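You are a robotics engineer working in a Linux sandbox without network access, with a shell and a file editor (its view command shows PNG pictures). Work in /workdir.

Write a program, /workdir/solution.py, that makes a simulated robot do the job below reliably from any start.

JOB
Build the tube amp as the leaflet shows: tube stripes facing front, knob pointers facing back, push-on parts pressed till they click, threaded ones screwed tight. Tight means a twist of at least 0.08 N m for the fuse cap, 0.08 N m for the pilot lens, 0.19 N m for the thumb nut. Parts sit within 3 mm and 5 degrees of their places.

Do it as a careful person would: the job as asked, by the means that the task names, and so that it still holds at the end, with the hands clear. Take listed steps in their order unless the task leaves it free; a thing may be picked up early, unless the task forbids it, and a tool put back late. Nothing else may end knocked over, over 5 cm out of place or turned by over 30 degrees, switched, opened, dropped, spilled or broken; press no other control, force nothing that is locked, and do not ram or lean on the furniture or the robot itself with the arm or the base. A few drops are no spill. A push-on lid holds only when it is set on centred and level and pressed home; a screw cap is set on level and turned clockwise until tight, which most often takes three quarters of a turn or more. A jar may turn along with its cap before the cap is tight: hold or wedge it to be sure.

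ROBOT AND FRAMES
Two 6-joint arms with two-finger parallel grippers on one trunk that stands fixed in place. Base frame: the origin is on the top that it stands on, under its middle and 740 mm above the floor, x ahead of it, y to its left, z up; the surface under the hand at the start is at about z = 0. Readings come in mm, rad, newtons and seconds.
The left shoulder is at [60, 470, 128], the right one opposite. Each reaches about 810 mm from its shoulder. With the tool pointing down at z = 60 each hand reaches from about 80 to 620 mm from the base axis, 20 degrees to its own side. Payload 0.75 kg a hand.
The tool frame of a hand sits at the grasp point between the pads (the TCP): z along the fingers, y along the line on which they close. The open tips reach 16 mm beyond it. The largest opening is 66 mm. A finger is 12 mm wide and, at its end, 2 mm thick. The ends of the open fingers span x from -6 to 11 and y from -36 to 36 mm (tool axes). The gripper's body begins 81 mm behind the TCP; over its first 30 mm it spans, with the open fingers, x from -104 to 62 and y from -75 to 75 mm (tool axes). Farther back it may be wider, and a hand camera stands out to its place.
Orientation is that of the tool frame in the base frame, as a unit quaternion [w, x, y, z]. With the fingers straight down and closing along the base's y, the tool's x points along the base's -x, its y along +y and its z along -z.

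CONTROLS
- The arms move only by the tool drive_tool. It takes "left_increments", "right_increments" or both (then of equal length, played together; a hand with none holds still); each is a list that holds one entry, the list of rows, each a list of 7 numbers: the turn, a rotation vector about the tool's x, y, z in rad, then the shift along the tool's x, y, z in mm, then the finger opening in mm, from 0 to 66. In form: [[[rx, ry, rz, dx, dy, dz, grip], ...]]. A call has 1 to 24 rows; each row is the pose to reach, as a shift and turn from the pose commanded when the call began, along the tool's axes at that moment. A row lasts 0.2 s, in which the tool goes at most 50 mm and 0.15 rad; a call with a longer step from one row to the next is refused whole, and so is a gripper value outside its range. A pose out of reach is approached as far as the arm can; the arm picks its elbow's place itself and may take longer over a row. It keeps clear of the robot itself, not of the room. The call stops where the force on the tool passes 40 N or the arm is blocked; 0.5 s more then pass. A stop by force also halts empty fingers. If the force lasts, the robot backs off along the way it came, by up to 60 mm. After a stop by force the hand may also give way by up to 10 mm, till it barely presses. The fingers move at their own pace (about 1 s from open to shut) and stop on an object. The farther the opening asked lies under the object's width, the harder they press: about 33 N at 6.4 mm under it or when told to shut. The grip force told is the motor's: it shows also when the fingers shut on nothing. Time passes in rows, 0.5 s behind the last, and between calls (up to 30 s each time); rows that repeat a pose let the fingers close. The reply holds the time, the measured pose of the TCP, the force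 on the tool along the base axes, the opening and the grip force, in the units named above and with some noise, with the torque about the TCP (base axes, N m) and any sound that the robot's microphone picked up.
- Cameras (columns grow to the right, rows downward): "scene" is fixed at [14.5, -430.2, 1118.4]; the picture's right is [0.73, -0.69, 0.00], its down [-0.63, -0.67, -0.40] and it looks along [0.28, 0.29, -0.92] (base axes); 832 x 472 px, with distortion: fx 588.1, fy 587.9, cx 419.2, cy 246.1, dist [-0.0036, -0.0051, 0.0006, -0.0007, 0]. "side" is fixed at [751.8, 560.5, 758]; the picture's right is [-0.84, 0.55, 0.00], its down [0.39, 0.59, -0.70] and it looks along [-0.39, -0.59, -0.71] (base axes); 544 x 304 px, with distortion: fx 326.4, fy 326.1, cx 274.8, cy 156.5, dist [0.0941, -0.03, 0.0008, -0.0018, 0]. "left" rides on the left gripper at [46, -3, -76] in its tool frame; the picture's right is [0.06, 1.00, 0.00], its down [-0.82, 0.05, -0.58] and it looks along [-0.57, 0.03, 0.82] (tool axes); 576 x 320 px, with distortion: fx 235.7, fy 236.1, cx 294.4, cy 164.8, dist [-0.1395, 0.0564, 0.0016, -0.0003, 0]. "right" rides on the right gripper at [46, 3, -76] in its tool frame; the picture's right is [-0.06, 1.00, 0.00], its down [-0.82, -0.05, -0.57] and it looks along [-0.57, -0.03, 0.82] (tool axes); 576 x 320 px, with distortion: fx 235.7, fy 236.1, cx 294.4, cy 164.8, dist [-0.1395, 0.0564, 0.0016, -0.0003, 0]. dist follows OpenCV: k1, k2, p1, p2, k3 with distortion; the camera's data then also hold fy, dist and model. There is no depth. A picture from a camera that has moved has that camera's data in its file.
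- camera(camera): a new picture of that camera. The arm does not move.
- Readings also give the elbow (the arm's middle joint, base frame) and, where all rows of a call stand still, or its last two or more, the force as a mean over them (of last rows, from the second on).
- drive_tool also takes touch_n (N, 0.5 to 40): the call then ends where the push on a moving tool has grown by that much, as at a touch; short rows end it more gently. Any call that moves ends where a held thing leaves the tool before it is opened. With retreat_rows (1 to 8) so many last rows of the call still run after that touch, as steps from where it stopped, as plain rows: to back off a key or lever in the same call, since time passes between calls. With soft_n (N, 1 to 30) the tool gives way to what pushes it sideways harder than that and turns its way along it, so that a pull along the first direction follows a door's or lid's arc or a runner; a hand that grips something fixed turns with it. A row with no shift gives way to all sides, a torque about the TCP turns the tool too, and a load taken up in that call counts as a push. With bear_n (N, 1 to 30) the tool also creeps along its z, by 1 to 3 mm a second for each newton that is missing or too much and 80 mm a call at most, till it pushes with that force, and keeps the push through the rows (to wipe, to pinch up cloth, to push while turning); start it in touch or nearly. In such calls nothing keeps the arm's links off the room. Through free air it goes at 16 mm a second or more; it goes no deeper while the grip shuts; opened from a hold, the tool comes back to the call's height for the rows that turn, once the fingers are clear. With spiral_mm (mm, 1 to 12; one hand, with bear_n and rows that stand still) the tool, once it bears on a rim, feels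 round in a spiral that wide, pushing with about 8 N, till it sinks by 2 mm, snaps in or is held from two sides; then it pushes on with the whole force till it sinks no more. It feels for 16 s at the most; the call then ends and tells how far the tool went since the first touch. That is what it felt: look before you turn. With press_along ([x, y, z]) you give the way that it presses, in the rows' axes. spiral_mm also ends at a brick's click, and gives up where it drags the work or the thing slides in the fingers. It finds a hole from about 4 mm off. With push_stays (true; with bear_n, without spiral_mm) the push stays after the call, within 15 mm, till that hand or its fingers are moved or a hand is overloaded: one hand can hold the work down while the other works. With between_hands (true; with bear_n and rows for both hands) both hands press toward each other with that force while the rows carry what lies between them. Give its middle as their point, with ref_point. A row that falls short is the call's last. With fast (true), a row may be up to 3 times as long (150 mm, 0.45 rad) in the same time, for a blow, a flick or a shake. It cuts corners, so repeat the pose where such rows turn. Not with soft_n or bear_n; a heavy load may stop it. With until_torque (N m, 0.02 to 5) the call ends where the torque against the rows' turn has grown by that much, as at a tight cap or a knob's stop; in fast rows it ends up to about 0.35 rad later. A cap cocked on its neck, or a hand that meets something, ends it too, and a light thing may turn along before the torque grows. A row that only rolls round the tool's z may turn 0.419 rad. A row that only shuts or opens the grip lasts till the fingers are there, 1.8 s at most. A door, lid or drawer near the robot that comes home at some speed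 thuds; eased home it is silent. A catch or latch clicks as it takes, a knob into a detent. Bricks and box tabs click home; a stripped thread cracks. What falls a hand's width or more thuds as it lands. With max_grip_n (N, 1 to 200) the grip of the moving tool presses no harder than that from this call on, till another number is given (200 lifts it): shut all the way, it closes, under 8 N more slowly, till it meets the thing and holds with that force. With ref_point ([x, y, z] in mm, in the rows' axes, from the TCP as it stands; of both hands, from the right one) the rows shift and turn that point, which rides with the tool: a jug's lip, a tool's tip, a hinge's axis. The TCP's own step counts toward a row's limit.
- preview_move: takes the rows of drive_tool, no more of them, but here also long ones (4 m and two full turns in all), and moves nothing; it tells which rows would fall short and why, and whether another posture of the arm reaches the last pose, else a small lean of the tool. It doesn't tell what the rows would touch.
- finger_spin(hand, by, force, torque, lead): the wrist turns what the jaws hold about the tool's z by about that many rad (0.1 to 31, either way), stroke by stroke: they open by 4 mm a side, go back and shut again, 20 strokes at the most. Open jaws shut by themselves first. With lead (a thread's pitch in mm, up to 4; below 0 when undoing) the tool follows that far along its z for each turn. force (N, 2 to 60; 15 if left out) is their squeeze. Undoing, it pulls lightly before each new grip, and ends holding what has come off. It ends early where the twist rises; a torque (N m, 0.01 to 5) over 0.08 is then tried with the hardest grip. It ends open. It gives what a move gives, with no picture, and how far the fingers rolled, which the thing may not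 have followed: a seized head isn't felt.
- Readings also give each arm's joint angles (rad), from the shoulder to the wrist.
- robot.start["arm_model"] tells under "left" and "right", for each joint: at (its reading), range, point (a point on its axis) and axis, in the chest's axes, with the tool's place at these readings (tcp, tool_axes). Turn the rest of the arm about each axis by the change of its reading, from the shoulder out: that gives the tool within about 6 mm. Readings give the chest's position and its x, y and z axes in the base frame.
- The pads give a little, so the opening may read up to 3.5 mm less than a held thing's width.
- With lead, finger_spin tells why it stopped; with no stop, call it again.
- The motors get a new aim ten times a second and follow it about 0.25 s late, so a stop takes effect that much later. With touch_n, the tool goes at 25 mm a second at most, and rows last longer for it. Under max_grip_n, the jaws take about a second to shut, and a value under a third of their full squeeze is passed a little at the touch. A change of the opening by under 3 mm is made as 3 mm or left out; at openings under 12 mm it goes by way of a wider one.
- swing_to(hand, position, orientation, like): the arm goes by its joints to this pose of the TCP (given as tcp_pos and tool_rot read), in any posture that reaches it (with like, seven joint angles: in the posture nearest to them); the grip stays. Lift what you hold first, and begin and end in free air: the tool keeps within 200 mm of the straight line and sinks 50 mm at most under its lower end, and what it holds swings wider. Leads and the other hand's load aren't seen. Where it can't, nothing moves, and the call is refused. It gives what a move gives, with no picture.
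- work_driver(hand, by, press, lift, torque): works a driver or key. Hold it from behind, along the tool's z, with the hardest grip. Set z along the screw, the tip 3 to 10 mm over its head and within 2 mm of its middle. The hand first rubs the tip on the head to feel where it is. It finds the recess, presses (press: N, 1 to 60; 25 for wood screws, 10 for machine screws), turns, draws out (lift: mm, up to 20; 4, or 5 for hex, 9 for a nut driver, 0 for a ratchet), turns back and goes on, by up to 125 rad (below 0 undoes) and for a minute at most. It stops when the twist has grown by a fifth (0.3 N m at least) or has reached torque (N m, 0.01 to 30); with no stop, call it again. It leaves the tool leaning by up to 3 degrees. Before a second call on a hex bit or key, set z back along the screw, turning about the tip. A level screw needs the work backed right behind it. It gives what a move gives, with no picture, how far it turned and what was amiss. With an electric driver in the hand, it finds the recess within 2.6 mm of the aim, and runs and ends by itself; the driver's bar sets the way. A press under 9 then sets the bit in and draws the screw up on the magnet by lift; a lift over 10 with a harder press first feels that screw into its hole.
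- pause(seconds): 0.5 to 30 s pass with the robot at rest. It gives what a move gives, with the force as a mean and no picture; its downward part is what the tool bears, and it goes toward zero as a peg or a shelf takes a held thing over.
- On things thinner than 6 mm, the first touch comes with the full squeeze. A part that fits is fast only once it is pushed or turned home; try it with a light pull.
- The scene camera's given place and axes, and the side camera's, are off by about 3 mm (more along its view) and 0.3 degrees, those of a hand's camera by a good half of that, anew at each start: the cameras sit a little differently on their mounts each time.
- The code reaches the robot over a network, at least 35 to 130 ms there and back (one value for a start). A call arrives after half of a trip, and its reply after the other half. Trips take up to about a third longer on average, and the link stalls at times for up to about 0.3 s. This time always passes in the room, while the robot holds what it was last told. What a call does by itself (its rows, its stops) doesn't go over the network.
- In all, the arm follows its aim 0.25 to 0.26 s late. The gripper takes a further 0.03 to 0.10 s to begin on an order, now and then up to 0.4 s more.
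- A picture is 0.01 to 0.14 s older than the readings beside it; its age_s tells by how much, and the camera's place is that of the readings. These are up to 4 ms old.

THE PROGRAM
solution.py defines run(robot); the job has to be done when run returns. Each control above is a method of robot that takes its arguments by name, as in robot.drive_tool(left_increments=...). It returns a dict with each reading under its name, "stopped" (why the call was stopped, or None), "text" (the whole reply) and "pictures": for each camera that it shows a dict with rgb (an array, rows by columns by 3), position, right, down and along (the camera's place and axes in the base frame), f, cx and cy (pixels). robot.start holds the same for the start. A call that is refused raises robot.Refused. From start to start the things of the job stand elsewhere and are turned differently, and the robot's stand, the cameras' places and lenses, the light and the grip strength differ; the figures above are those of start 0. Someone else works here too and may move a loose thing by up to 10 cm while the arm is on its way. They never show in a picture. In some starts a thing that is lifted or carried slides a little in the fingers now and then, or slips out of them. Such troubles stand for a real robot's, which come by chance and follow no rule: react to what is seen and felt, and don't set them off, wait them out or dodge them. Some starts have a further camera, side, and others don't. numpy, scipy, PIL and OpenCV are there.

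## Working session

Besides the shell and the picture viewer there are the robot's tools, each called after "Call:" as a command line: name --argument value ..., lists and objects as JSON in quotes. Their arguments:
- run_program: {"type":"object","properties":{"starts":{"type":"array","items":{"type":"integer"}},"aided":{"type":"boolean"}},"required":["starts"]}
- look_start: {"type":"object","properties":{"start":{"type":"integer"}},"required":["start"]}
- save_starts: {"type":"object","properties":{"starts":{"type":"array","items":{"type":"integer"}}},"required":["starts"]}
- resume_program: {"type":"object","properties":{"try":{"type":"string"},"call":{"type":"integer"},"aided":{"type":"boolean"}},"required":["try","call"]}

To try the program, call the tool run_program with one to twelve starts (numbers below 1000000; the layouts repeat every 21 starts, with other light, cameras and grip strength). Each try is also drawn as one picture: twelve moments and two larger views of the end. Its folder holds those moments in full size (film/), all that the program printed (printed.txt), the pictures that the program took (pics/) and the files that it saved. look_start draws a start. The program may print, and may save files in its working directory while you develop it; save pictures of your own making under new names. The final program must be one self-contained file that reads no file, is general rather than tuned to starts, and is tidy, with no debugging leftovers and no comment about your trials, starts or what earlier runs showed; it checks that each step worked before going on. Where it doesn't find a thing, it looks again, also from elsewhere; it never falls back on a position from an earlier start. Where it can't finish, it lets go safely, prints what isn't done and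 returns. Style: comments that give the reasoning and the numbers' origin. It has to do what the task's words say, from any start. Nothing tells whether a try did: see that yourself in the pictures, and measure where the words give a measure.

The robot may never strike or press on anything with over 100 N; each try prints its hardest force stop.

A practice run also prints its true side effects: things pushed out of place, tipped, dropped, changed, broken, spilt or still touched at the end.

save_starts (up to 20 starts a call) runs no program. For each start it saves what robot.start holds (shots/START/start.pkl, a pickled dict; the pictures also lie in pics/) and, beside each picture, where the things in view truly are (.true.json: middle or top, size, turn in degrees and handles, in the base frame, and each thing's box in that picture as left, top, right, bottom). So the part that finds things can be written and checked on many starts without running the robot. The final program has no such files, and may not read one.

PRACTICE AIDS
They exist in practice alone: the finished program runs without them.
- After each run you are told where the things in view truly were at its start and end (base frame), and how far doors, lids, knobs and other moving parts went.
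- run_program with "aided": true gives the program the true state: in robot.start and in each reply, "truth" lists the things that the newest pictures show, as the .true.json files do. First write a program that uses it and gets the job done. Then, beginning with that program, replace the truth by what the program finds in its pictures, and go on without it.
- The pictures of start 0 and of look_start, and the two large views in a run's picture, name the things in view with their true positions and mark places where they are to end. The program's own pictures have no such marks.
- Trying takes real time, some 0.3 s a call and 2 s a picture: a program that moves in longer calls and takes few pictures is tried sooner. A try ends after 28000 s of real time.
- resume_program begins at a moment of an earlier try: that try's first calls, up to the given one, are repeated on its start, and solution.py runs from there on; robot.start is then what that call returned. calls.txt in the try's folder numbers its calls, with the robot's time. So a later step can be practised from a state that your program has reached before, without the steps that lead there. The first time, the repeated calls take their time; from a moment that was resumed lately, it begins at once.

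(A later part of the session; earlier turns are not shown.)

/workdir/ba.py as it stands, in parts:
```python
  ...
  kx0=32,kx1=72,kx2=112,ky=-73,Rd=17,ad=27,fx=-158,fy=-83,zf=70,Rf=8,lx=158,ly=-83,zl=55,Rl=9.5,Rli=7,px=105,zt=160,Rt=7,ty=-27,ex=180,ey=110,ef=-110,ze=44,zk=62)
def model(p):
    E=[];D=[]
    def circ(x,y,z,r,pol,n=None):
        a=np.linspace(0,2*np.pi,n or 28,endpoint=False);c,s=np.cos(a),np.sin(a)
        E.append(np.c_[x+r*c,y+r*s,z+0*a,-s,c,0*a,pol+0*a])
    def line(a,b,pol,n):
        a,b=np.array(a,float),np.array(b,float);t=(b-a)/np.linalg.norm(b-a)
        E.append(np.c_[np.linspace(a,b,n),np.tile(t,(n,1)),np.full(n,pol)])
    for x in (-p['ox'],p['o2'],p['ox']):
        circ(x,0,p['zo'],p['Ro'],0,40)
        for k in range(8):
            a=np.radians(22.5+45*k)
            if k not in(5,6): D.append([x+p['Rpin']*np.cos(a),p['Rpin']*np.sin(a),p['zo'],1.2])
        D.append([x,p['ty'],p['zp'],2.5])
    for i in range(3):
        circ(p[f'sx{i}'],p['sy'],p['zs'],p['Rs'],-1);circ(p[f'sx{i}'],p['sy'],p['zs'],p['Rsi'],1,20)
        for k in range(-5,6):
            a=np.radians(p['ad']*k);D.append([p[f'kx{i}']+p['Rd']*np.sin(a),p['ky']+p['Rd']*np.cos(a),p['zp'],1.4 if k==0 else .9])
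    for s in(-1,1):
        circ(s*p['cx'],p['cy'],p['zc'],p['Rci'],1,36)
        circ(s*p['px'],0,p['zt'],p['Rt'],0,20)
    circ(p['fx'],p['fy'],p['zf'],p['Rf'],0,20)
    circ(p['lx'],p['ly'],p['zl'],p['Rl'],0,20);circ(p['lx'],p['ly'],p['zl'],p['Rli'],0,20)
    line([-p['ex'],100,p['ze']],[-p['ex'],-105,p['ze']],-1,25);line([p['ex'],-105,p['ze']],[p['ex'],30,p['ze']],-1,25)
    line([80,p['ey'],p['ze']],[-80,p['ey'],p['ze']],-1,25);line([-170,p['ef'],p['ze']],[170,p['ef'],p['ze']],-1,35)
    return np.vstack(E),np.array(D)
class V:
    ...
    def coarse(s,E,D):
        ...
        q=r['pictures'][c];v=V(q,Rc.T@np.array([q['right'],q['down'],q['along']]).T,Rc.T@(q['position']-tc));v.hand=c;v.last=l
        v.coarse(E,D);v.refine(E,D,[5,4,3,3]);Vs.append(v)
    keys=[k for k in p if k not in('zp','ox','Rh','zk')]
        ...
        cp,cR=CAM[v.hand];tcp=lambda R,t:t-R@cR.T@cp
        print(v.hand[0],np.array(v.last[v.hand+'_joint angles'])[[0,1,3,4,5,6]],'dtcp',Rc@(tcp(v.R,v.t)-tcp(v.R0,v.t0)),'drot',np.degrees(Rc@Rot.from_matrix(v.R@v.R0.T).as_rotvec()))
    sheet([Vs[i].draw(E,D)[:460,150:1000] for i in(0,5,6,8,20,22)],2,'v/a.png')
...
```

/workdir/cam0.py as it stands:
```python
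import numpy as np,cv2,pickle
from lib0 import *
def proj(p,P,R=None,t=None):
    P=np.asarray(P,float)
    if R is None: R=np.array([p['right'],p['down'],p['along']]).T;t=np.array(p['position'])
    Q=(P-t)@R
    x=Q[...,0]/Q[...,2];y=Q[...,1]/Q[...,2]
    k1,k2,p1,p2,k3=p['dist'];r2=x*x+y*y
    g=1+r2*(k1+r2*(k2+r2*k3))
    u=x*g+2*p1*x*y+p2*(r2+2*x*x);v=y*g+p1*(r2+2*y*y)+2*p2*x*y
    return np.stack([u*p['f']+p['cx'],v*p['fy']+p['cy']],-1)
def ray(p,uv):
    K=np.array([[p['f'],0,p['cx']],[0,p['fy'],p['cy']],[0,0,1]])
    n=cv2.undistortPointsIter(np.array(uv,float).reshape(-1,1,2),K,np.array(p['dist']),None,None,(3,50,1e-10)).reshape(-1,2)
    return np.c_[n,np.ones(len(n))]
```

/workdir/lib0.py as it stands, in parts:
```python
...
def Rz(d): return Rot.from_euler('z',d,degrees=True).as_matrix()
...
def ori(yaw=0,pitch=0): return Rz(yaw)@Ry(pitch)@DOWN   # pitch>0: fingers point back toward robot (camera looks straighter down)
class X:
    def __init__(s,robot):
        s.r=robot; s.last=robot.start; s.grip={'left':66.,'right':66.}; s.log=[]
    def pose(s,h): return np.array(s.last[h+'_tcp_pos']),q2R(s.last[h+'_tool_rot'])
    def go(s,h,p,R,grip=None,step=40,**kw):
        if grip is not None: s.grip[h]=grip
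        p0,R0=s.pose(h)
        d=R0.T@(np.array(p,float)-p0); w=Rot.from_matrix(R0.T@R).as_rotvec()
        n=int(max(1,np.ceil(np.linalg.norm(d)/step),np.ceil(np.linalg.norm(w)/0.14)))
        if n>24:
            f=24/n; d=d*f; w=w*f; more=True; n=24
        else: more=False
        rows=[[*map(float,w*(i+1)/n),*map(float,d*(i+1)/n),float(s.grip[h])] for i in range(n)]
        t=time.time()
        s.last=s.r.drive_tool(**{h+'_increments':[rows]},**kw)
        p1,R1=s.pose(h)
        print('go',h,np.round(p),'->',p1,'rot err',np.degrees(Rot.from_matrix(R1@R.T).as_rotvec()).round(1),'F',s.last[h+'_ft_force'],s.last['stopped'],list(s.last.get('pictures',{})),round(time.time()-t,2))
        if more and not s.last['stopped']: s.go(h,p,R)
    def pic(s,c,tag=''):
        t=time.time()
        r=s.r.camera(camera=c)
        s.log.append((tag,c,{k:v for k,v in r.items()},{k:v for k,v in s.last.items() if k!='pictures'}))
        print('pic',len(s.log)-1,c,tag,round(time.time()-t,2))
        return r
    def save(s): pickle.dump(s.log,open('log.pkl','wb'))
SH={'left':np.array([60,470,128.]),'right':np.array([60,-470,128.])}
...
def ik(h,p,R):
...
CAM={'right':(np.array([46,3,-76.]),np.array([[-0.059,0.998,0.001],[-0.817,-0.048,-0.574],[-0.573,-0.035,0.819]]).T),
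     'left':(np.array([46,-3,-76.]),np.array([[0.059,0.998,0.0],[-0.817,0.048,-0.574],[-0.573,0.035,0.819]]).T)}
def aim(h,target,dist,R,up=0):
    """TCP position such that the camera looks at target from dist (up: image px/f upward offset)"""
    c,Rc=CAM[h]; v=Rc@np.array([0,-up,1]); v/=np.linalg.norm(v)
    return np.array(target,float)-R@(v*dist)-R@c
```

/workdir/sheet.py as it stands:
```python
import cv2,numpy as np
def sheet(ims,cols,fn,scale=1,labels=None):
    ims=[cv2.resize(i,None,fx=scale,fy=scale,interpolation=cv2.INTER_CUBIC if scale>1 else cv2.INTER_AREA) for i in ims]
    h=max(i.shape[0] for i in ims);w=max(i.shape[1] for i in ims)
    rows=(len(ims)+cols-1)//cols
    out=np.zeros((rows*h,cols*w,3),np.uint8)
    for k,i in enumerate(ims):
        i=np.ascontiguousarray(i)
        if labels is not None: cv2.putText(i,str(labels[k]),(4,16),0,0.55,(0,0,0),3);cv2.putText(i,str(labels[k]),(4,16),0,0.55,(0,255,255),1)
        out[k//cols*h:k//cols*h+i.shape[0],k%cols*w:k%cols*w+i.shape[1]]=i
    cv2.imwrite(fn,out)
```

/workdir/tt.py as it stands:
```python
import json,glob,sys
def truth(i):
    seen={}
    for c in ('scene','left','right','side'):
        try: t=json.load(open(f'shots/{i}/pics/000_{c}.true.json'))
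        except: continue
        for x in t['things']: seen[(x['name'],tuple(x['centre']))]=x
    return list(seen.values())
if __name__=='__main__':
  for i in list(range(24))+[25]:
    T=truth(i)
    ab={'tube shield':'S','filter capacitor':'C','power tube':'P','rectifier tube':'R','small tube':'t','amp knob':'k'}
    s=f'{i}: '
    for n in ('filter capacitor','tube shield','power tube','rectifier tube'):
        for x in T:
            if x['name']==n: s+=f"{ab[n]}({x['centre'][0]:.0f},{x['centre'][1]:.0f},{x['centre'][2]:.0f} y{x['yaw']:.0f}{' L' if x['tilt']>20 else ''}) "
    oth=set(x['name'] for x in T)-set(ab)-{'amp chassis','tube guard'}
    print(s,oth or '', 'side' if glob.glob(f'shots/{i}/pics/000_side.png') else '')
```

View /workdir/v/a.png

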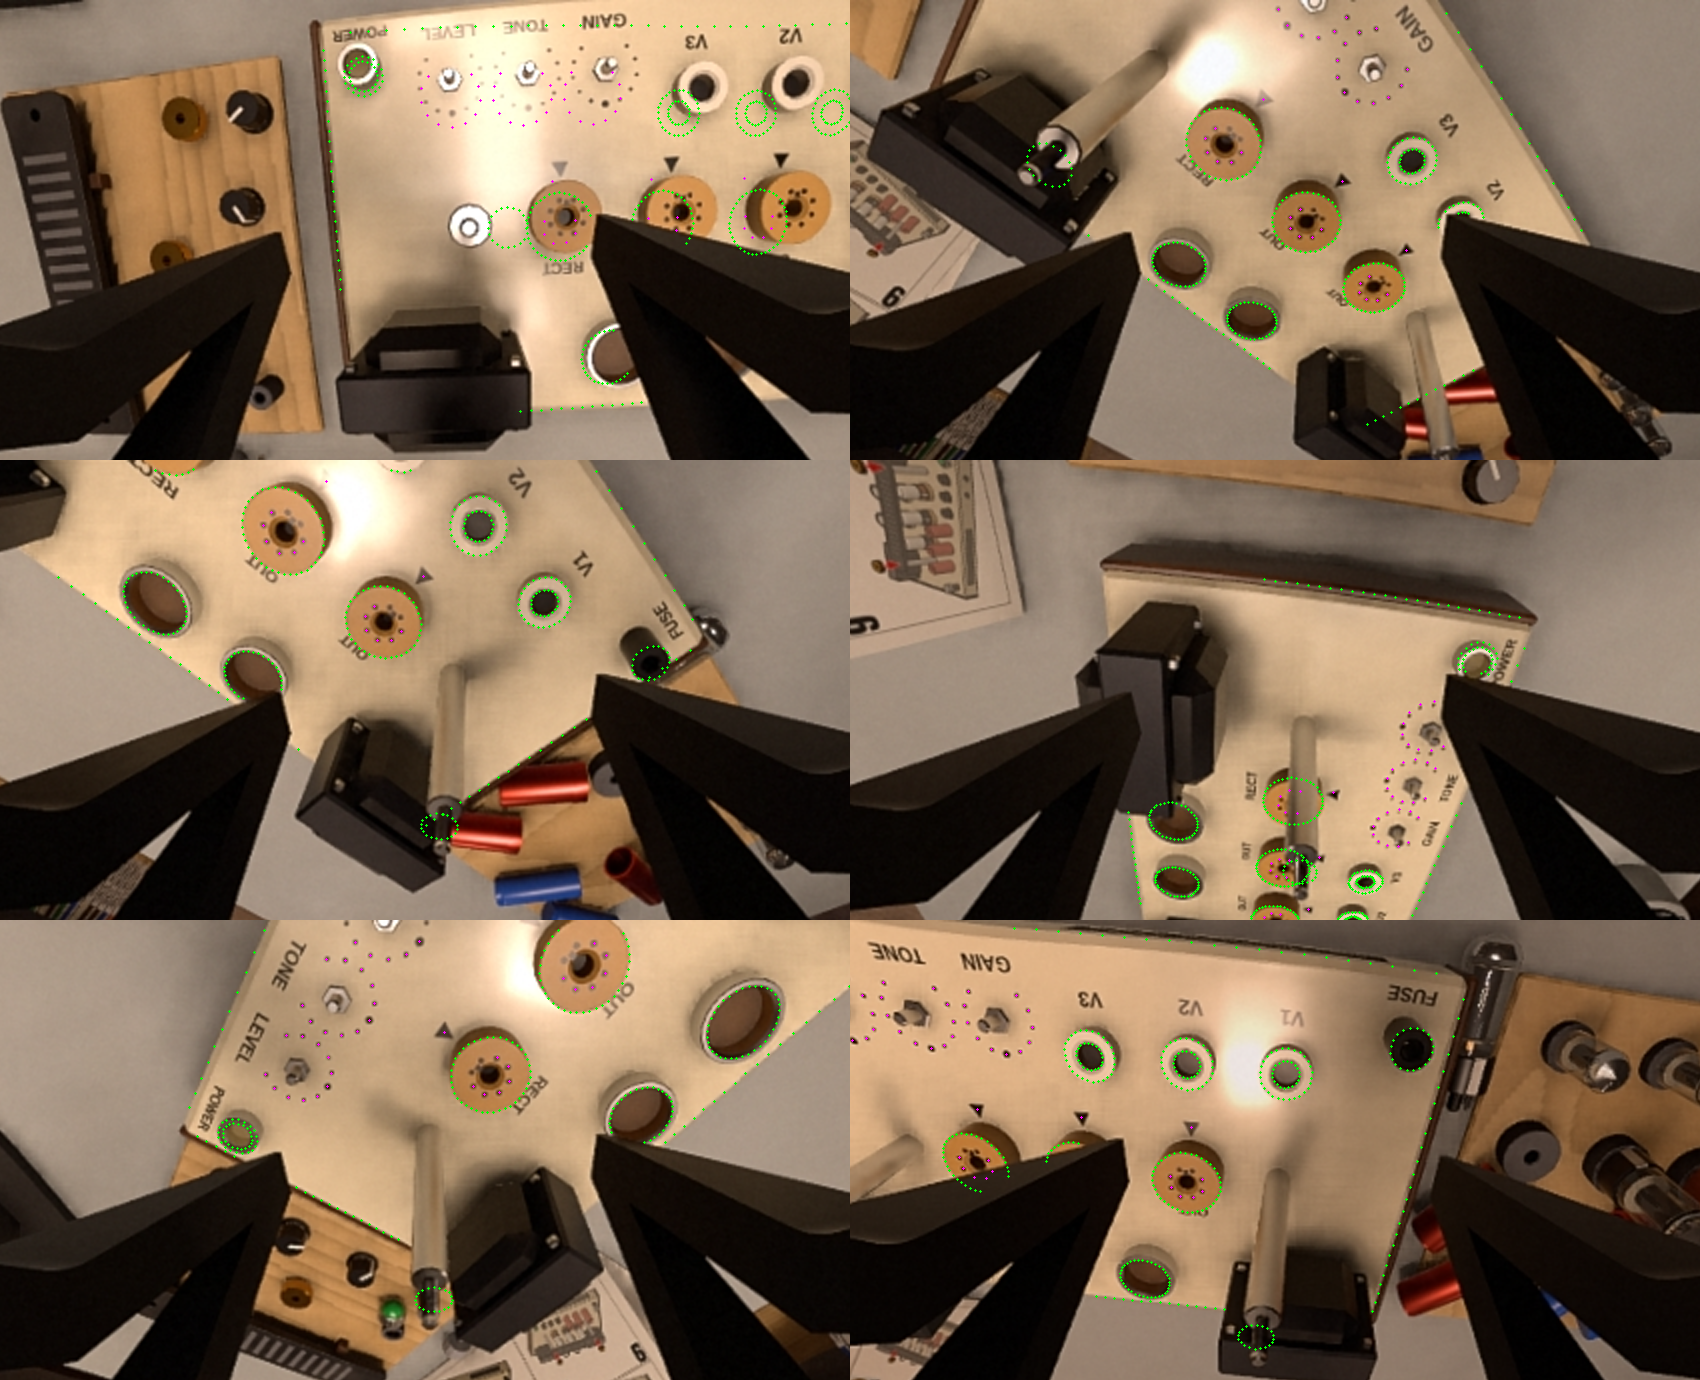

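```bash
cd /workdir; python3 - <<'EOF'
s=open('ba.py').read()
s=s.replace("def model(p):","""P0.update(zp=45,zo=59.3,Ro=17.9,Rpin=9,ox=58,sx0=-104,sx1=-58,sx2=-12,sy=-60,zs=53,Rs=12,Rsi=6.3,cx=29,cy=74,zc=57,Rci=15.7,kx0=34,kx1=73,kx2=112,ky=-72,Rd=16.2,fx=-155,fy=-82,zf=68,Rf=8.9,lx=157,ly=-82,zl=54,Rl=10,Rli=7.4,px=103,zt=157,Rt=7,ty=-25.4,ex=179.3,ey=109,ef=-110,ze=42)
def model(p):""")
s=s.replace("        v.coarse(E,D)","""        dr=Rot.from_rotvec(Rc.T@np.radians([-1.5,-3,-.5] if c=='right' else [-2,1.5,2.5])).as_matrix();cp,cR=CAM[c];tcp=v.t-v.R@cR.T@cp;v.R=dr@v.R;v.t=tcp+dr@(v.t-tcp)
        v.coarse(E,D)""")
s=s.replace("        print(v.hand[0],np","        if 0:print(v.hand[0],np")
s+="""    pickle.dump([(v.hand,v.last,Rc@v.R0,Rc@v.t0+tc,Rc@v.R,Rc@v.t+tc) for v in Vs],open('poses.pkl','wb'))
"""
open('ba.py','w').write(s)
EOF
python3 ba.py
cat > em.py <<'EOF'
import pickle
from lib0 import *
np.set_printoptions(precision=2,suppress=True,linewidth=170)
for h,last,R0,t0,R,t in pickle.load(open('poses.pkl','rb')):
    cp,cR=CAM[h];tcp=lambda R,t:t-R@cR.T@cp
    q=np.array(last[h+'_joint angles']);a=q[0]*(1 if h=='right' else -1);A=Rz(np.degrees(a))
    w=np.degrees(Rot.from_matrix(R@R0.T).as_rotvec())
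    print(h[0],q[[0,1,3,4,5,6]],'d(rad,tan,z)',A.T@(tcp(R,t)-tcp(R0,t0)),'rot arm',A.T@w,'tool',(R0@cR.T).T@w)
EOF
python3 em.py
```

```text
[0.19 0.15 0.16 0.18 0.21 0.17 0.16 0.17 0.3  0.24 0.23 0.21 0.22 0.17 0.19 0.66 0.14 0.16 0.23 0.28 0.15 0.2  0.21 0.26 0.19 0.27 0.25]
{'zp': 45.0, 'zo': 59.36, 'Ro': 17.88, 'Rpin': 9.0, 'Rh': 4.3, 'ox': 58.0, 'o2': -0.05, 'sx0': -104.05, 'sx1': -58.02, 'sx2': -12.0, 'sy': -60.19, 'zs': 52.82, 'Rs': 12.05, 'Rsi': 6.26, 'cx': 29.06, 'cy': 73.83, 'zc': 57.13, 'Rc': 18.0, 'Rci': 15.7, 'kx0': 33.97, 'kx1': 73.06, 'kx2': 112.12, 'ky': -72.22, 'Rd': 16.21, 'ad': 27.02, 'fx': -154.93, 'fy': -82.37, 'zf': 68.17, 'Rf': 8.83, 'lx': 157.27, 'ly': -82.28, 'zl': 54.39, 'Rl': 9.98, 'Rli': 7.43, 'px': 102.79, 'zt': 157.58, 'Rt': 6.28, 'ty': -25.35, 'ex': 179.24, 'ey': 109.07, 'ef': -110.1, 'ze': 41.87, 'zk': 62.0}
r [0.67 0.34 1.17 0.28 1.96 0.73] d(rad,tan,z) [  4.74   1.41 -15.93] rot arm [-4.4   0.16 -0.65] tool [ 2.98 -2.59  2.04]
r [ 1.02 -0.06  1.71 -0.07  1.48  1.02] d(rad,tan,z) [  6.95  -2.34 -10.36] rot arm [-3.5  -0.58 -0.23] tool [ 1.36 -3.28  0.19]
r [ 1.16  0.24  1.28 -0.09  1.57  1.16] d(rad,tan,z) [  7.17  -0.97 -10.77] rot arm [-3.38 -0.67 -0.62] tool [ 0.78 -3.38  0.48]
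r [ 0.84  0.46  0.99 -0.01  2.12 -0.04] d(rad,tan,z) [  6.23   1.85 -13.43] rot arm [-4.29 -0.25 -0.64] tool [ 3.64 -0.1   2.37]
r [ 0.81 -0.18  1.84  0.    1.43 -0.07] d(rad,tan,z) [  6.09  -1.51 -10.18] rot arm [-3.57 -0.53 -0.2 ] tool [ 3.6  -0.28 -0.02]
r [ 1.01  0.07  1.51 -0.01  1.46  0.14] d(rad,tan,z) [  6.59   0.01 -11.46] rot arm [-3.47 -0.68 -0.45] tool [ 3.36 -1.18  0.09]
r [ 1.13  0.45  0.99 -0.03  1.62  0.26] d(rad,tan,z) [  6.76   1.78 -11.85] rot arm [-3.59 -0.9  -1.01] tool [ 3.32 -1.79  0.72]
r [ 1.    0.35  1.22 -0.3   1.91 -0.8 ] d(rad,tan,z) [ 7.65  1.09 -9.53] rot arm [-4.09 -0.76 -0.04] tool [3.15 2.2  1.6 ]
r [ 0.59 -0.08  1.7   0.09  1.48 -1.17] d(rad,tan,z) [  5.88  -0.93 -11.14] rot arm [-3.54  0.1  -0.04] tool [ 1.33  3.28 -0.09]
r [ 0.83  0.16  1.39  0.07  1.52 -0.91] d(rad,tan,z) [  6.14   0.45 -12.58] rot arm [-3.19 -0.3  -0.43] tool [2.22 2.34 0.2 ]
r [ 0.98  0.53  0.86  0.06  1.7  -0.76] d(rad,tan,z) [  6.21   2.1  -12.55] rot arm [-3.13 -0.4  -1.07] tool [2.61 1.89 0.85]
r [ 0.84  0.5   0.99 -0.02  2.11 -0.04] d(rad,tan,z) [  6.24   2.06 -13.53] rot arm [-4.36 -0.36 -0.52] tool [ 3.69 -0.2   2.39]
r [ 0.8  -0.22  1.84  0.01  1.43 -0.07] d(rad,tan,z) [  5.99  -2.   -10.32] rot arm [-3.37 -0.51 -0.33] tool [ 3.41 -0.3   0.01]
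r [ 1.01  0.07  1.51 -0.02  1.45  0.14] d(rad,tan,z) [  6.56  -0.12 -11.31] rot arm [-3.51 -0.7  -0.45] tool [ 3.41 -1.18  0.08]
r [ 1.13  0.45  0.98 -0.02  1.63  0.26] d(rad,tan,z) [  5.87   1.62 -12.09] rot arm [-3.59 -1.04 -1.01] tool [ 3.27 -1.93  0.74]
r [0.66 0.4  1.14 0.28 1.96 0.72] d(rad,tan,z) [ 2.89  0.29 -8.2 ] rot arm [-2.38 -0.08 -0.16] tool [ 1.57 -1.51  0.97]
r [ 1.02 -0.09  1.71 -0.08  1.48  1.03] d(rad,tan,z) [ 7.09 -2.11 -9.85] rot arm [-3.51 -0.57 -0.34] tool [ 1.36 -3.3   0.22]
r [ 1.16  0.24  1.28 -0.09  1.57  1.16] d(rad,tan,z) [  7.16  -1.05 -10.89] rot arm [-3.42 -0.69 -0.63] tool [ 0.78 -3.42  0.51]
r [0.56 0.14 1.52 0.44 1.57 1.41] d(rad,tan,z) [  1.82  -1.4  -18.22] rot arm [-3.39  0.23 -0.18] tool [ 0.55 -3.32  0.52]
r [0.77 0.34 1.17 0.43 1.58 1.66] d(rad,tan,z) [  3.95   0.46 -18.11] rot arm [-3.22  0.46 -0.81] tool [-0.12 -3.26  0.77]
r [ 1.03  0.2   1.38 -0.08  1.61  1.9 ] d(rad,tan,z) [  5.4   -0.83 -11.41] rot arm [-3.88 -0.81 -0.32] tool [-1.98 -3.4   0.59]
r [ 1.15  0.57  0.73 -0.09  1.85  2.  ] d(rad,tan,z) [  5.33   0.04 -11.05] rot arm [-3.26 -0.71 -1.34] tool [-1.94 -2.64  1.46]
l [ 1.19  0.39  1.09 -0.08  1.64  1.18] d(rad,tan,z) [  1.3   -7.42 -15.62] rot arm [-2.08 -1.3   2.63] tool [ 1.75  1.45 -2.79]
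l [ 1.07  0.23  1.35 -0.03  1.51  0.19] d(rad,tan,z) [  1.76  -6.5  -14.21] rot arm [-2.08 -1.52  3.14] tool [ 2.14 -1.05 -3.29]
l [ 1.15  0.55  0.78 -0.03  1.71  0.27] d(rad,tan,z) [  2.44  -5.64 -15.19] rot arm [-2.14 -1.48  2.33] tool [ 2.18 -0.85 -2.6 ]
l [ 0.89  0.31  1.23  0.06  1.57 -0.85] d(rad,tan,z) [  4.76  -4.07 -11.84] rot arm [-2.5  -1.06  2.91] tool [ 0.67 -2.64 -2.9 ]
l [ 1.01  0.64  0.61  0.06  1.79 -0.72] d(rad,tan,z) [  4.51  -4.66 -13.07] rot arm [-2.38 -1.16  2.18] tool [ 0.73 -2.42 -2.32]
```

```bash
cd /workdir
python3 - <<'EOF'
from lib0 import *
from tt import truth
S=dict(fuse=(-155,-82,85),lens=(157,-82,70),k0=(34,-72,70),k2=(112,-72,70),v1=(-104,-60,110),v3=(-12,-60,110),c0=(-29,74,125),c1=(29,74,125),o0=(-58,0,140),o2=(58,0,140),n0=(-103,0,190),n1=(103,0,190))
print('wrist distance L/R (max 605)   ',*[f'{k:8}' for k in S])
for i in range(21):
    c=[x for x in truth(i) if x['name']=='amp chassis'][0]
    s=f"{i:2} {c['centre'][0]:4.0f} {c['centre'][1]:4.0f} {c['yaw']:5.0f}            "
    for k,p in S.items():
        W=Rz(c['yaw'])@np.array(p)+[*c['centre'][:2],200]
        d=[np.linalg.norm(W-SH[h]) for h in('left','right')]
        s+=f'{d[0]:.0f}/{d[1]:.0f}'+('! ' if min(d)>595 else '  ')
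    print(s)
EOF
```

```text
wrist distance L/R (max 605)    fuse     lens     k0       k2       v1       v3       c0       c1       o0       o2       n0       n1      
 0  307  -47     5            640/377  729/561  668/478  699/533  631/425  652/471  531/573  553/601  594/505  632/567  605/511  670/614! 
 1  283  -89  -175            614/623! 515/475  542/506  528/477  614/582  578/530  709/449  695/415  656/522  625/462  691/572  637/471  
 2  325  -75   -90            459/601  739/332  627/433  699/371  519/569  599/491  648/577  695/536  594/566  692/478  578/622  748/473  
 3  268 -109   165            678/573  487/507  555/501  515/495  662/540  603/511  720/407  691/391  684/484  621/458  728/524  621/480  
 4  304  -70   -85            448/588  739/327  622/425  697/365  509/559  593/482  627/572  677/533  578/558  681/473  561/614  739/470  
 5  300  -33   -15            569/433  738/508  650/462  700/493  578/462  624/474  522/599  560/610  563/532  633/557  562/551  681/594  
 6  325  -75   -90            459/601  739/332  627/433  699/371  519/569  599/491  648/577  695/536  594/566  692/478  578/622  748/473  
 7  341  -55   179            644/678! 479/534  535/565  503/537  633/637! 580/587  702/500  678/467  661/576  608/517  703/622! 612/524  
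 8  307  -80   -84            459/578  751/322  634/417  709/359  519/549  603/474  635/567  685/529  588/551  692/468  570/606  749/467  
 9  320  -44  -169            587/685  493/505  518/553  505/514  588/641  553/582  684/509  671/469  631/580  602/508  666/631! 615/509  
10  295  -51     9            653/363  718/560  665/472  691/530  640/414  653/464  531/561  547/591  598/495  626/560  612/499  661/609! 
11  313  -23  -179            597/687! 448/553  495/580  468/554  588/647  539/600  663/509  642/478  619/585  572/531  661/630! 580/538  
12  355   -6     6            613/426  724/625! 655/539  692/596! 609/477  636/528  520/626  546/657  578/558  625/625! 585/558  666/672! 
13  325  -75   -90            459/601  739/332  627/433  699/371  519/569  599/491  648/577  695/536  594/566  692/478  578/622  748/473  
14  356  -45  -178            639/699! 481/539  534/577  503/544  629/656! 577/602  701/520  678/484  658/594  607/530  700/641! 612/532  
15  305  -60     0            638/375  746/538  679/461  714/512  633/419  660/458  542/565  567/590  601/498  646/552  608/507  686/598! 
16  268  -47     7            640/365  704/539  651/458  677/511  627/411  639/453  517/557  533/584  585/490  613/548  600/498  648/595! 
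17  382  -22  -175            634/735! 474/558  528/606  497/567  624/691! 572/633  695/555  672/516  653/628! 602/558  694/677! 606/556  
18  320  -77   -90            458/597  740/328  627/429  700/367  519/566  599/487  647/573  694/532  593/562  692/474  577/618  747/469  
19  285  -42    -7            599/402  730/515  654/455  696/495  599/438  633/461  520/580  551/596  573/512  628/550  577/527  671/590  
20  286  -33    14            647/369  689/579  644/487  665/547  630/421  635/476  513/568  524/601  584/503  603/573  603/504  635/623! 
```

```bash
cd /workdir; python3 - <<'EOF'
s=open('lib0.py').read()
s=s.replace("        print('go',h,","        if s.verb: print('go',h,").replace("        print('pic',len","        if 0: print('pic',len").replace("s.r=robot;","s.r=robot; s.verb=False;")
s=s.replace("    def pic(s,","""    def to(s,h,p,R,grip=None,n=3,tol=1.0):
        s.go(h,p,R,grip)
        for i in range(n):
            if np.linalg.norm(s.pose(h)[0]-p)<tol or s.last['stopped']: break
            s.go(h,p,R)
    def rel(s,h,d,rows=1,grip=None,hold=0,**kw):
        if grip is not None: s.grip[h]=grip
        d=s.pose(h)[1].T@np.array(d,float)
        s.last=s.r.drive_tool(**{h+'_increments':[[[0,0,0,*map(float,d*min(1,(i+1)/rows)),s.grip[h]] for i in range(rows+hold)]]},**kw)
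        return s.last
    def pic(s,""")
open('lib0.py','w').write(s)
EOF
cat > body.py <<'EOF'
def run(robot):
    x=X(robot);h='right'
    np.set_printoptions(precision=1,suppress=True,linewidth=200)
    x.to(h,[305,-60,230],ori(0,0),50)
    for ax in range(3):
        p0=x.pose(h)[0];o=[]
        for d in [1]*8+[-1]*14+[1]*6:
            x.rel(h,np.eye(3)[ax]*d);o.append((x.pose(h)[0]-p0)[ax])
        print(ax,np.array(o))
    x.to(h,[305,-60,150],ori(90,0),50);x.pic(h)
    x.to(h,[305,-60,100],ori(90,0),50);x.pic(h);x.pic('side');x.pic('scene')
    x.rel(h,[0,0,-45],rows=12,touch_n=8);print(x.last['stopped'],x.pose(h)[0],x.last[h+'_ft_force'])
    x.rel(h,[0,0,5],grip=50);x.rel(h,[0,0,0],grip=0,hold=3);print(x.last[h+'_width'],x.pose(h)[0]);x.pic(h)
    for i in range(8):
        x.rel(h,[-5,-10,0],rows=3);print(x.last['stopped'],x.pose(h)[0],x.last[h+'_ft_force'])
    x.pic(h)
    x.rel(h,[0,0,0],grip=55,hold=3);x.rel(h,[0,0,160],rows=8)
    x.save()
EOF
cat lib0.py body.py > solution.py
```

```text
(no output)
```

Call:
run_program --starts '[15]' --aided true

```text
start 15: the program ran to its end; ended at 102 s after 115 calls; force stops 0; side effects: none; picture: runs/006_start15/film.png
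truly, at the start (base frame, mm): amp chassis middle [305.0, -60.0, 90.0], turned 0.0 degrees; tube guard middle [340.0, -455.0, 24.0], turned 0.0 degrees; small tube middle [240.0, 307.0, 38.0], turned -90.0 degrees; tube shield middle [432.0, 158.0, 23.0], turned -75.0 degrees; small tube middle [240.0, 245.0, 38.0], turned -90.0 degrees; tube shield middle [368.0, 244.0, 39.0], turned -90.0 degrees; small tube middle [240.0, 183.0, 38.0], turned -90.0 degrees; tube shield middle [368.0, 182.0, 39.0], turned -90.0 degrees; power tube middle [304.0, 244.0, 56.0], turned -65.0 degrees; power tube middle [304.0, 182.0, 56.0], turned -125.0 degrees; rectifier tube middle [304.0, 306.0, 52.0], turned -75.0 degrees; filter capacitor middle [358.0, 324.0, 22.0], turned -32.0 degrees; filter capacitor middle [432.0, 213.0, 46.0], turned -90.0 degrees; amp knob middle [245.0, -327.0, 17.0], turned -140.0 degrees; amp knob middle [305.0, -327.0, 17.0], turned -60.0 degrees; amp knob middle [365.0, -327.0, 17.0], turned -20.0 degrees
truly, at the end (base frame, mm): amp chassis middle [305.0, -60.0, 90.0], turned 0.0 degrees; tube guard middle [340.0, -455.0, 24.0], turned 0.0 degrees; small tube middle [240.0, 307.0, 38.0], turned -90.0 degrees; tube shield middle [432.0, 158.0, 23.0], turned -75.0 degrees; small tube middle [240.0, 245.0, 38.0], turned -90.0 degrees; tube shield middle [368.0, 244.0, 39.0], turned -90.0 degrees; small tube middle [240.0, 183.0, 38.0], turned -90.0 degrees; tube shield middle [368.0, 182.0, 39.0], turned -90.0 degrees; power tube middle [304.0, 244.0, 56.0], turned -65.0 degrees; power tube middle [304.0, 182.0, 56.0], turned -125.0 degrees; rectifier tube middle [304.0, 306.0, 52.0], turned -75.0 degrees; filter capacitor middle [358.0,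 324.0, 22.0], turned -32.0 degrees; filter capacitor middle [432.0, 213.0, 46.0], turned -90.0 degrees; amp knob middle [245.0, -327.0, 17.0], turned -140.0 degrees; amp knob middle [305.0, -327.0, 17.0], turned -60.0 degrees; amp knob middle [365.0, -327.0, 17.0], turned -20.0 degrees
0 [ 0.8  0.8  1.9  2.4  3.7  4.4  5.1  6.3  6.4  6.4  6.3  5.9  4.9  3.7  3.6  2.5  1.7  0.5  0.2 -0.7 -2.2 -3.6 -3.5 -3.6 -3.5 -2.4 -1.3  0. ]
1 [ 0.1  0.9  1.3  1.7  2.6  2.7  4.2  5.1  4.9  5.   5.   4.6  4.1  3.6  2.3  2.   0.9  0.8 -0.6 -1.2 -2.5 -3.5 -3.6 -3.7 -3.6 -2.8 -1.9 -1.5]
2 [ 1.5  3.   5.3  6.8  7.5  9.4 12.5 12.7 12.9 12.9 11.7 11.5 10.7  9.2  8.6  4.8  4.6  1.8  1.3  0.3 -0.4 -1.3 -1.4 -1.3 -1.2  0.2  1.2  3. ]
stopped in row 12 (right hand): the force on the tool changed by as much as was asked; the commanded pose now lies on the row's line, as far along as the tool got [304.9 -59.1  69.6] [0.2, 0.5, 1.1]
35.6 [307.8 -65.   72.8]
None [307.6 -67.9  72.5] [17.5, 20.3, 1.2]
stopped in row 3 (right hand): the held thing left the tool; the commanded pose is now the measured one [298.5 -83.4  69.7] [-0.2, -0.3, -0.5]
None [295.  -89.3  68.3] [7.5, 12.5, 4.5]
None [289.6 -97.8  68.4] [9.5, 16.3, 2.3]
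None [ 281.5 -105.9   68.7] [4.1, 14.7, 2.0]
None [ 277.9 -118.9   68.4] [6.6, 11.9, 3.8]
None [ 274.  -128.9   68.6] [6.6, 10.7, 2.6]
None [ 269.  -139.4   68.9] [5.9, 10.5, 3.0]
```

```bash
cd /workdir; python3 -c "
import pickle,cv2,numpy as np
from sheet import sheet
L=pickle.load(open('runs/006_start15/log.pkl','rb'))
sheet([r['pictures'][c]['rgb'][:320,:576,::-1] if c!='scene' else r['pictures'][c]['rgb'][50:370,150:726,::-1] for t,c,r,l in L],3,'v/a.png',1)
"
cat > body.py <<'EOF'
def run(robot):
    x=X(robot);h='right'
    np.set_printoptions(precision=1,suppress=True,linewidth=200)
    x.to(h,[380,-205,230],ori(0,0),0)
    x.to(h,[380,-205,45],ori(0,0),0)
    for i in range(16):
        x.rel(h,[0,8,0],rows=3);print(x.last['stopped'],x.pose(h)[0],x.last[h+'_ft_force'])
    x.pic(h);x.pic('scene')
    x.rel(h,[0,-25,0],rows=3);x.rel(h,[0,0,200],rows=8)
    x.save()
EOF
cat lib0.py body.py > solution.py
```

```text
(no output)
```

View /workdir/v/a.png

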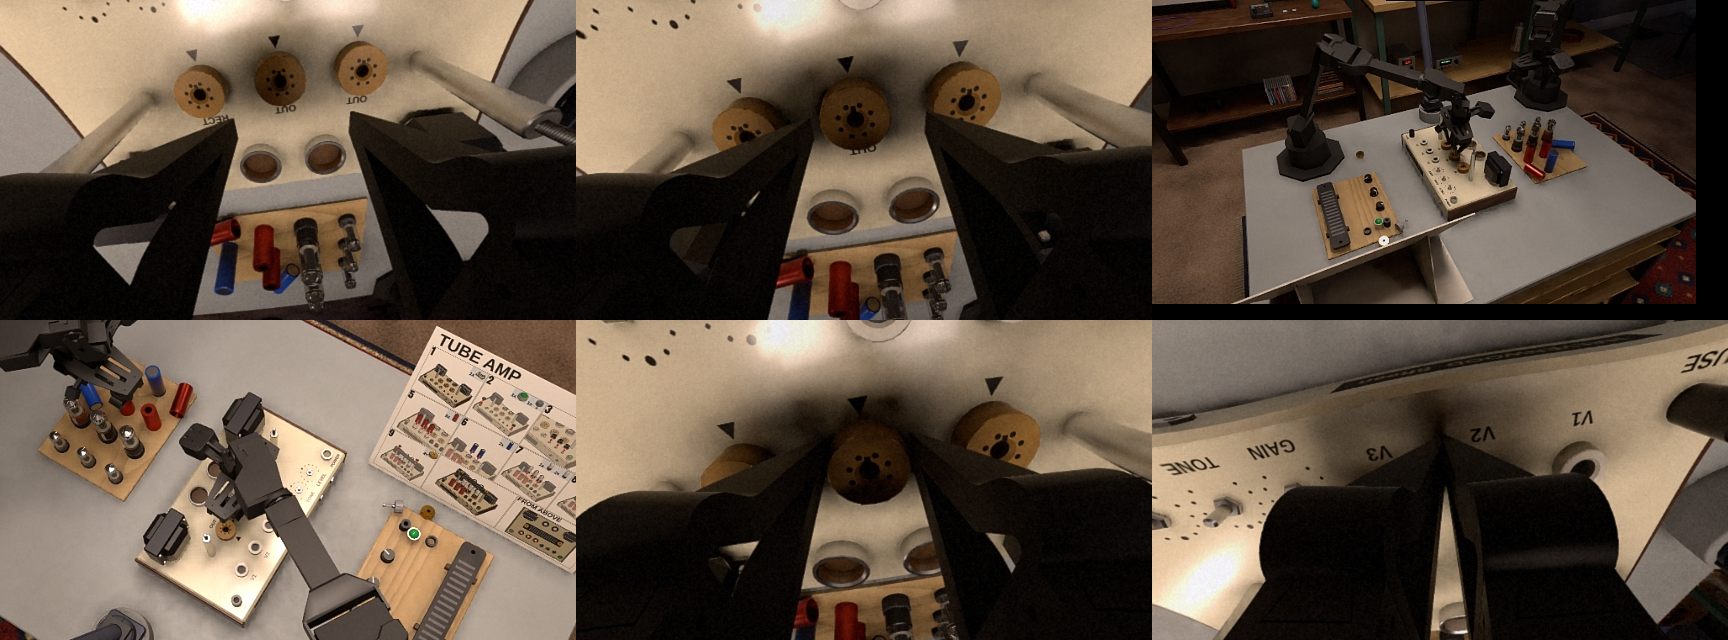

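Call:
run_program --starts '[15]' --aided true

```text
start 15: the program ran to its end; ended at 30 s after 26 calls; force stops 4, the hardest at 40 N; side effects: none; picture: runs/007_start15/film.png
truly, at the start (base frame, mm): amp chassis middle [305.0, -60.0, 90.0], turned 0.0 degrees; tube guard middle [340.0, -455.0, 24.0], turned 0.0 degrees; small tube middle [240.0, 307.0, 38.0], turned -90.0 degrees; tube shield middle [432.0, 158.0, 23.0], turned -75.0 degrees; small tube middle [240.0, 245.0, 38.0], turned -90.0 degrees; tube shield middle [368.0, 244.0, 39.0], turned -90.0 degrees; small tube middle [240.0, 183.0, 38.0], turned -90.0 degrees; tube shield middle [368.0, 182.0, 39.0], turned -90.0 degrees; power tube middle [304.0, 244.0, 56.0], turned -65.0 degrees; power tube middle [304.0, 182.0, 56.0], turned -125.0 degrees; rectifier tube middle [304.0, 306.0, 52.0], turned -75.0 degrees; filter capacitor middle [358.0, 324.0, 22.0], turned -32.0 degrees; filter capacitor middle [432.0, 213.0, 46.0], turned -90.0 degrees; amp knob middle [245.0, -327.0, 17.0], turned -140.0 degrees; amp knob middle [305.0, -327.0, 17.0], turned -60.0 degrees; amp knob middle [365.0, -327.0, 17.0], turned -20.0 degrees
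truly, at the end (base frame, mm): amp chassis middle [305.0, -60.0, 90.0], turned 0.0 degrees; tube guard middle [340.0, -455.0, 24.0], turned 0.0 degrees; small tube middle [240.0, 307.0, 38.0], turned -90.0 degrees; tube shield middle [432.0, 158.0, 23.0], turned -75.0 degrees; small tube middle [240.0, 245.0, 38.0], turned -90.0 degrees; tube shield middle [368.0, 244.0, 39.0], turned -90.0 degrees; small tube middle [240.0, 183.0, 38.0], turned -90.0 degrees; tube shield middle [368.0, 182.0, 39.0], turned -90.0 degrees; power tube middle [304.0, 244.0, 56.0], turned -65.0 degrees; power tube middle [304.0, 182.0, 56.0], turned -125.0 degrees; rectifier tube middle [304.0, 306.0, 52.0], turned -75.0 degrees; filter capacitor middle [358.0, 324.0, 22.0], turned -32.0 degrees; filter capacitor middle [432.0, 213.0, 46.0], turned -90.0 degrees; amp knob middle [245.0, -327.0, 17.0], turned -140.0 degrees; amp knob middle [305.0, -327.0, 17.0], turned -60.0 degrees; amp knob middle [365.0, -327.0, 17.0], turned -20.0 degrees
None [ 376.5 -199.7   40.1] [-7.9, -7.7, -0.2]
None [ 377.4 -191.7   39.7] [-6.8, -8.1, -0.6]
None [ 377.4 -184.6   39.2] [-7.7, -9.7, 0.4]
None [ 377.8 -184.8   39.4] [-15.2, -20.9, 2.5]
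stopped in row 3 (right hand): the force on the tool passed its limit at 40 N (the readings are from after the stop); the commanded pose is now the measured one [ 378.1 -187.1   39.9] [-0.9, -1.3, 0.8]
None [ 378.6 -184.7   41.9] [-8.8, -13.5, 3.0]
None [ 379.  -184.4   42.1] [-16.8, -26.6, 3.2]
stopped in row 3 (right hand): the force on the tool passed its limit at 40 N (the readings are from after the stop); the commanded pose is now the measured one [ 379.6 -185.2   42.4] [4.1, 3.9, 4.8]
None [ 380.4 -184.4   43.8] [-9.2, -14.1, -0.5]
None [ 380.9 -183.9   44.3] [-16.3, -26.8, 3.2]
stopped in row 3 (right hand): the force on the tool passed its limit at 40 N (the readings are from after the stop); the commanded pose is now the measured one [ 381.5 -184.5   44.7] [3.3, 1.7, 5.4]
None [ 382.3 -183.5   46.9] [-9.1, -14.7, -1.4]
None [ 382.9 -182.6   47.5] [-15.3, -23.9, 2.9]
stopped in row 3 (right hand): the force on the tool passed its limit at 40 N (the readings are from after the stop); the commanded pose is now the measured one [ 383.6 -183.2   48.3] [3.7, 2.7, 5.1]
None [ 384.3 -181.9   50.1] [-11.3, -15.4, -1.0]
None [ 384.8 -181.3   50.8] [-17.2, -24.8, 3.6]
```

```bash
cd /workdir
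cat > body.py <<'EOF'
def look(x,h,tgt,dist,R,tag,up=0.3):
    p=aim(h,tgt,dist,R,up);q=ik(h,p,R)
    if q is None or q[3]<0.4 or abs(q[6])>2.95 or q[5]>2.15: print('skip',tag,p.round(),q);return
    x.to(h,p,R,n=1);x.last=x.r.pause(seconds=.5);x.pic(h,tag)
    if x.last['stopped']: print(tag,x.last['stopped'])
def run(robot):
    x=X(robot);h='right'
    np.set_printoptions(precision=1,suppress=True,linewidth=200)
    L='left'
    x.to(L,[300,400,250],ori(0,0),66)
    for yaw,pit in((0,20),(-40,-10),(50,0),(-90,0)):
        look(x,L,[306,463,15],125,ori(yaw,pit),'rect')
    x.to(L,[250,330,220],ori(0,0),66)
    for y in (310,248,186):
        look(x,L,[232,y,35],135,ori(0,-25),'small',.2)
    x.to(L,[200,250,220],ori(0,0),66)
    for y in (248,186):
        look(x,L,[295,y,80],135,ori(0,-15),'big',.2)
    x.to(L,[350,250,220],ori(0,0),66)
    look(x,L,[421,212,80],130,ori(0,10),'cap',.2)
    look(x,L,[376,247,30],170,ori(30,-10),'shield',.2)
    x.to(L,[400,330,180],ori(0,0),66)
    look(x,L,[415,327,22],130,ori(50,-10),'cap',.2)
    look(x,L,[415,327,22],130,ori(-125,-10),'cap',.2)
    x.to(L,[250,300,300],ori(0,0),66)
    x.to(h,[330,-340,200],ori(0,0),66)
    x.pic(h,'board')
    x.to(h,[130,-150,280],ori(90,-45),66)
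    x.to(h,[120,30,170],ori(90,-90),66)
    look(x,L,[120,-30,170],270,ori(-90,15),'hand',.3)
    x.pic('scene','hand')
    x.to(h,[120,30,170],ori(90,-90),10)
    x.last=x.r.pause(seconds=1);x.pic(L,'hand')
    x.to(h,[120,30,170],ori(90,-90)@Rz(90),40)
    x.pic(L,'hand');x.pic('scene','hand')
    x.to(h,[120,30,170],ori(90,-90)@Rz(180-15),40)
    x.pic(L,'hand')
    x.save()
EOF
cat lib0.py body.py > solution.py
```

```text
(no output)
```

Call:
run_program --starts '[4]' --aided true

```text
start 4: the program ran to its end; ended at 109 s after 101 calls; force stops 0; side effects: none; picture: runs/008_start4/film.png
truly, at the start (base frame, mm): amp chassis middle [304.0, -70.0, 90.0], turned -85.0 degrees; tube guard middle [343.0, -455.0, 24.0], turned 1.0 degrees; small tube middle [233.0, 313.0, 38.0], turned -92.0 degrees; tube shield middle [361.0, 307.0, 39.0], turned -92.0 degrees; small tube middle [231.0, 251.0, 38.0], turned -92.0 degrees; tube shield middle [376.0, 247.0, 23.0], turned 32.0 degrees; small tube middle [228.0, 189.0, 38.0], turned -92.0 degrees; tube shield middle [356.0, 183.0, 39.0], turned -92.0 degrees; power tube middle [295.0, 248.0, 56.0], turned -67.0 degrees; power tube middle [292.0, 186.0, 56.0], turned -127.0 degrees; rectifier tube middle [306.0, 463.0, 15.0], turned 103.0 degrees; filter capacitor middle [415.0, 327.0, 22.0], turned 141.0 degrees; filter capacitor middle [421.0, 212.0, 46.0], turned -92.0 degrees; amp knob middle [246.0, -329.0, 17.0], turned -139.0 degrees; amp knob middle [306.0, -327.0, 17.0], turned -59.0 degrees; amp knob middle [366.0, -326.0, 17.0], turned -19.0 degrees
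truly, at the end (base frame, mm): amp chassis middle [304.0, -70.0, 90.0], turned -85.0 degrees; tube guard middle [343.0, -455.0, 24.0], turned 1.0 degrees; small tube middle [233.0, 313.0, 38.0], turned -92.0 degrees; tube shield middle [361.0, 308.0, 39.0], turned -90.0 degrees; small tube middle [231.0, 251.0, 38.0], turned -92.0 degrees; tube shield middle [376.0, 247.0, 23.0], turned 32.0 degrees; small tube middle [228.0, 189.0, 38.0], turned -92.0 degrees; tube shield middle [356.0, 183.0, 39.0], turned -92.0 degrees; power tube middle [295.0, 248.0, 56.0], turned -67.0 degrees; power tube middle [292.0, 186.0, 56.0], turned -127.0 degrees; rectifier tube middle [306.0, 463.0, 15.0], turned 103.0 degrees; filter capacitor middle [411.0, 331.0, 22.0], turned 143.0 degrees; filter capacitor middle [421.0, 212.0, 46.0], turned -92.0 degrees; amp knob middle [246.0, -329.0, 17.0], turned -139.0 degrees; amp knob middle [306.0, -327.0, 17.0], turned -59.0 degrees; amp knob middle [366.0, -326.0, 17.0], turned -19.0 degrees
skip hand [118. -39. 354.] None
```

```bash
cd /workdir; python3 -c "
import pickle,cv2,numpy as np
from sheet import sheet
L=pickle.load(open('runs/008_start4/log.pkl','rb'))
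print([(i,t,c) for i,(t,c,r,l) in enumerate(L)])
g=lambda i:L[i][2]['pictures'][L[i][1]]['rgb'][:,:,::-1]
sheet([(255*(g(i)[0:200,180:410]/255)**.7).astype(np.uint8) for i in (0,1,2,3,4,5,7,8,9,10,11,12)],4,'v/a.png',2)
"
```

```text
[(0, 'rect', 'left'), (1, 'rect', 'left'), (2, 'rect', 'left'), (3, 'rect', 'left'), (4, 'small', 'left'), (5, 'small', 'left'), (6, 'small', 'left'), (7, 'big', 'left'), (8, 'big', 'left'), (9, 'cap', 'left'), (10, 'shield', 'left'), (11, 'cap', 'left'), (12, 'cap', 'left'), (13, 'board', 'right'), (14, 'hand', 'scene'), (15, 'hand', 'left'), (16, 'hand', 'left'), (17, 'hand', 'scene'), (18, 'hand', 'left')]
```

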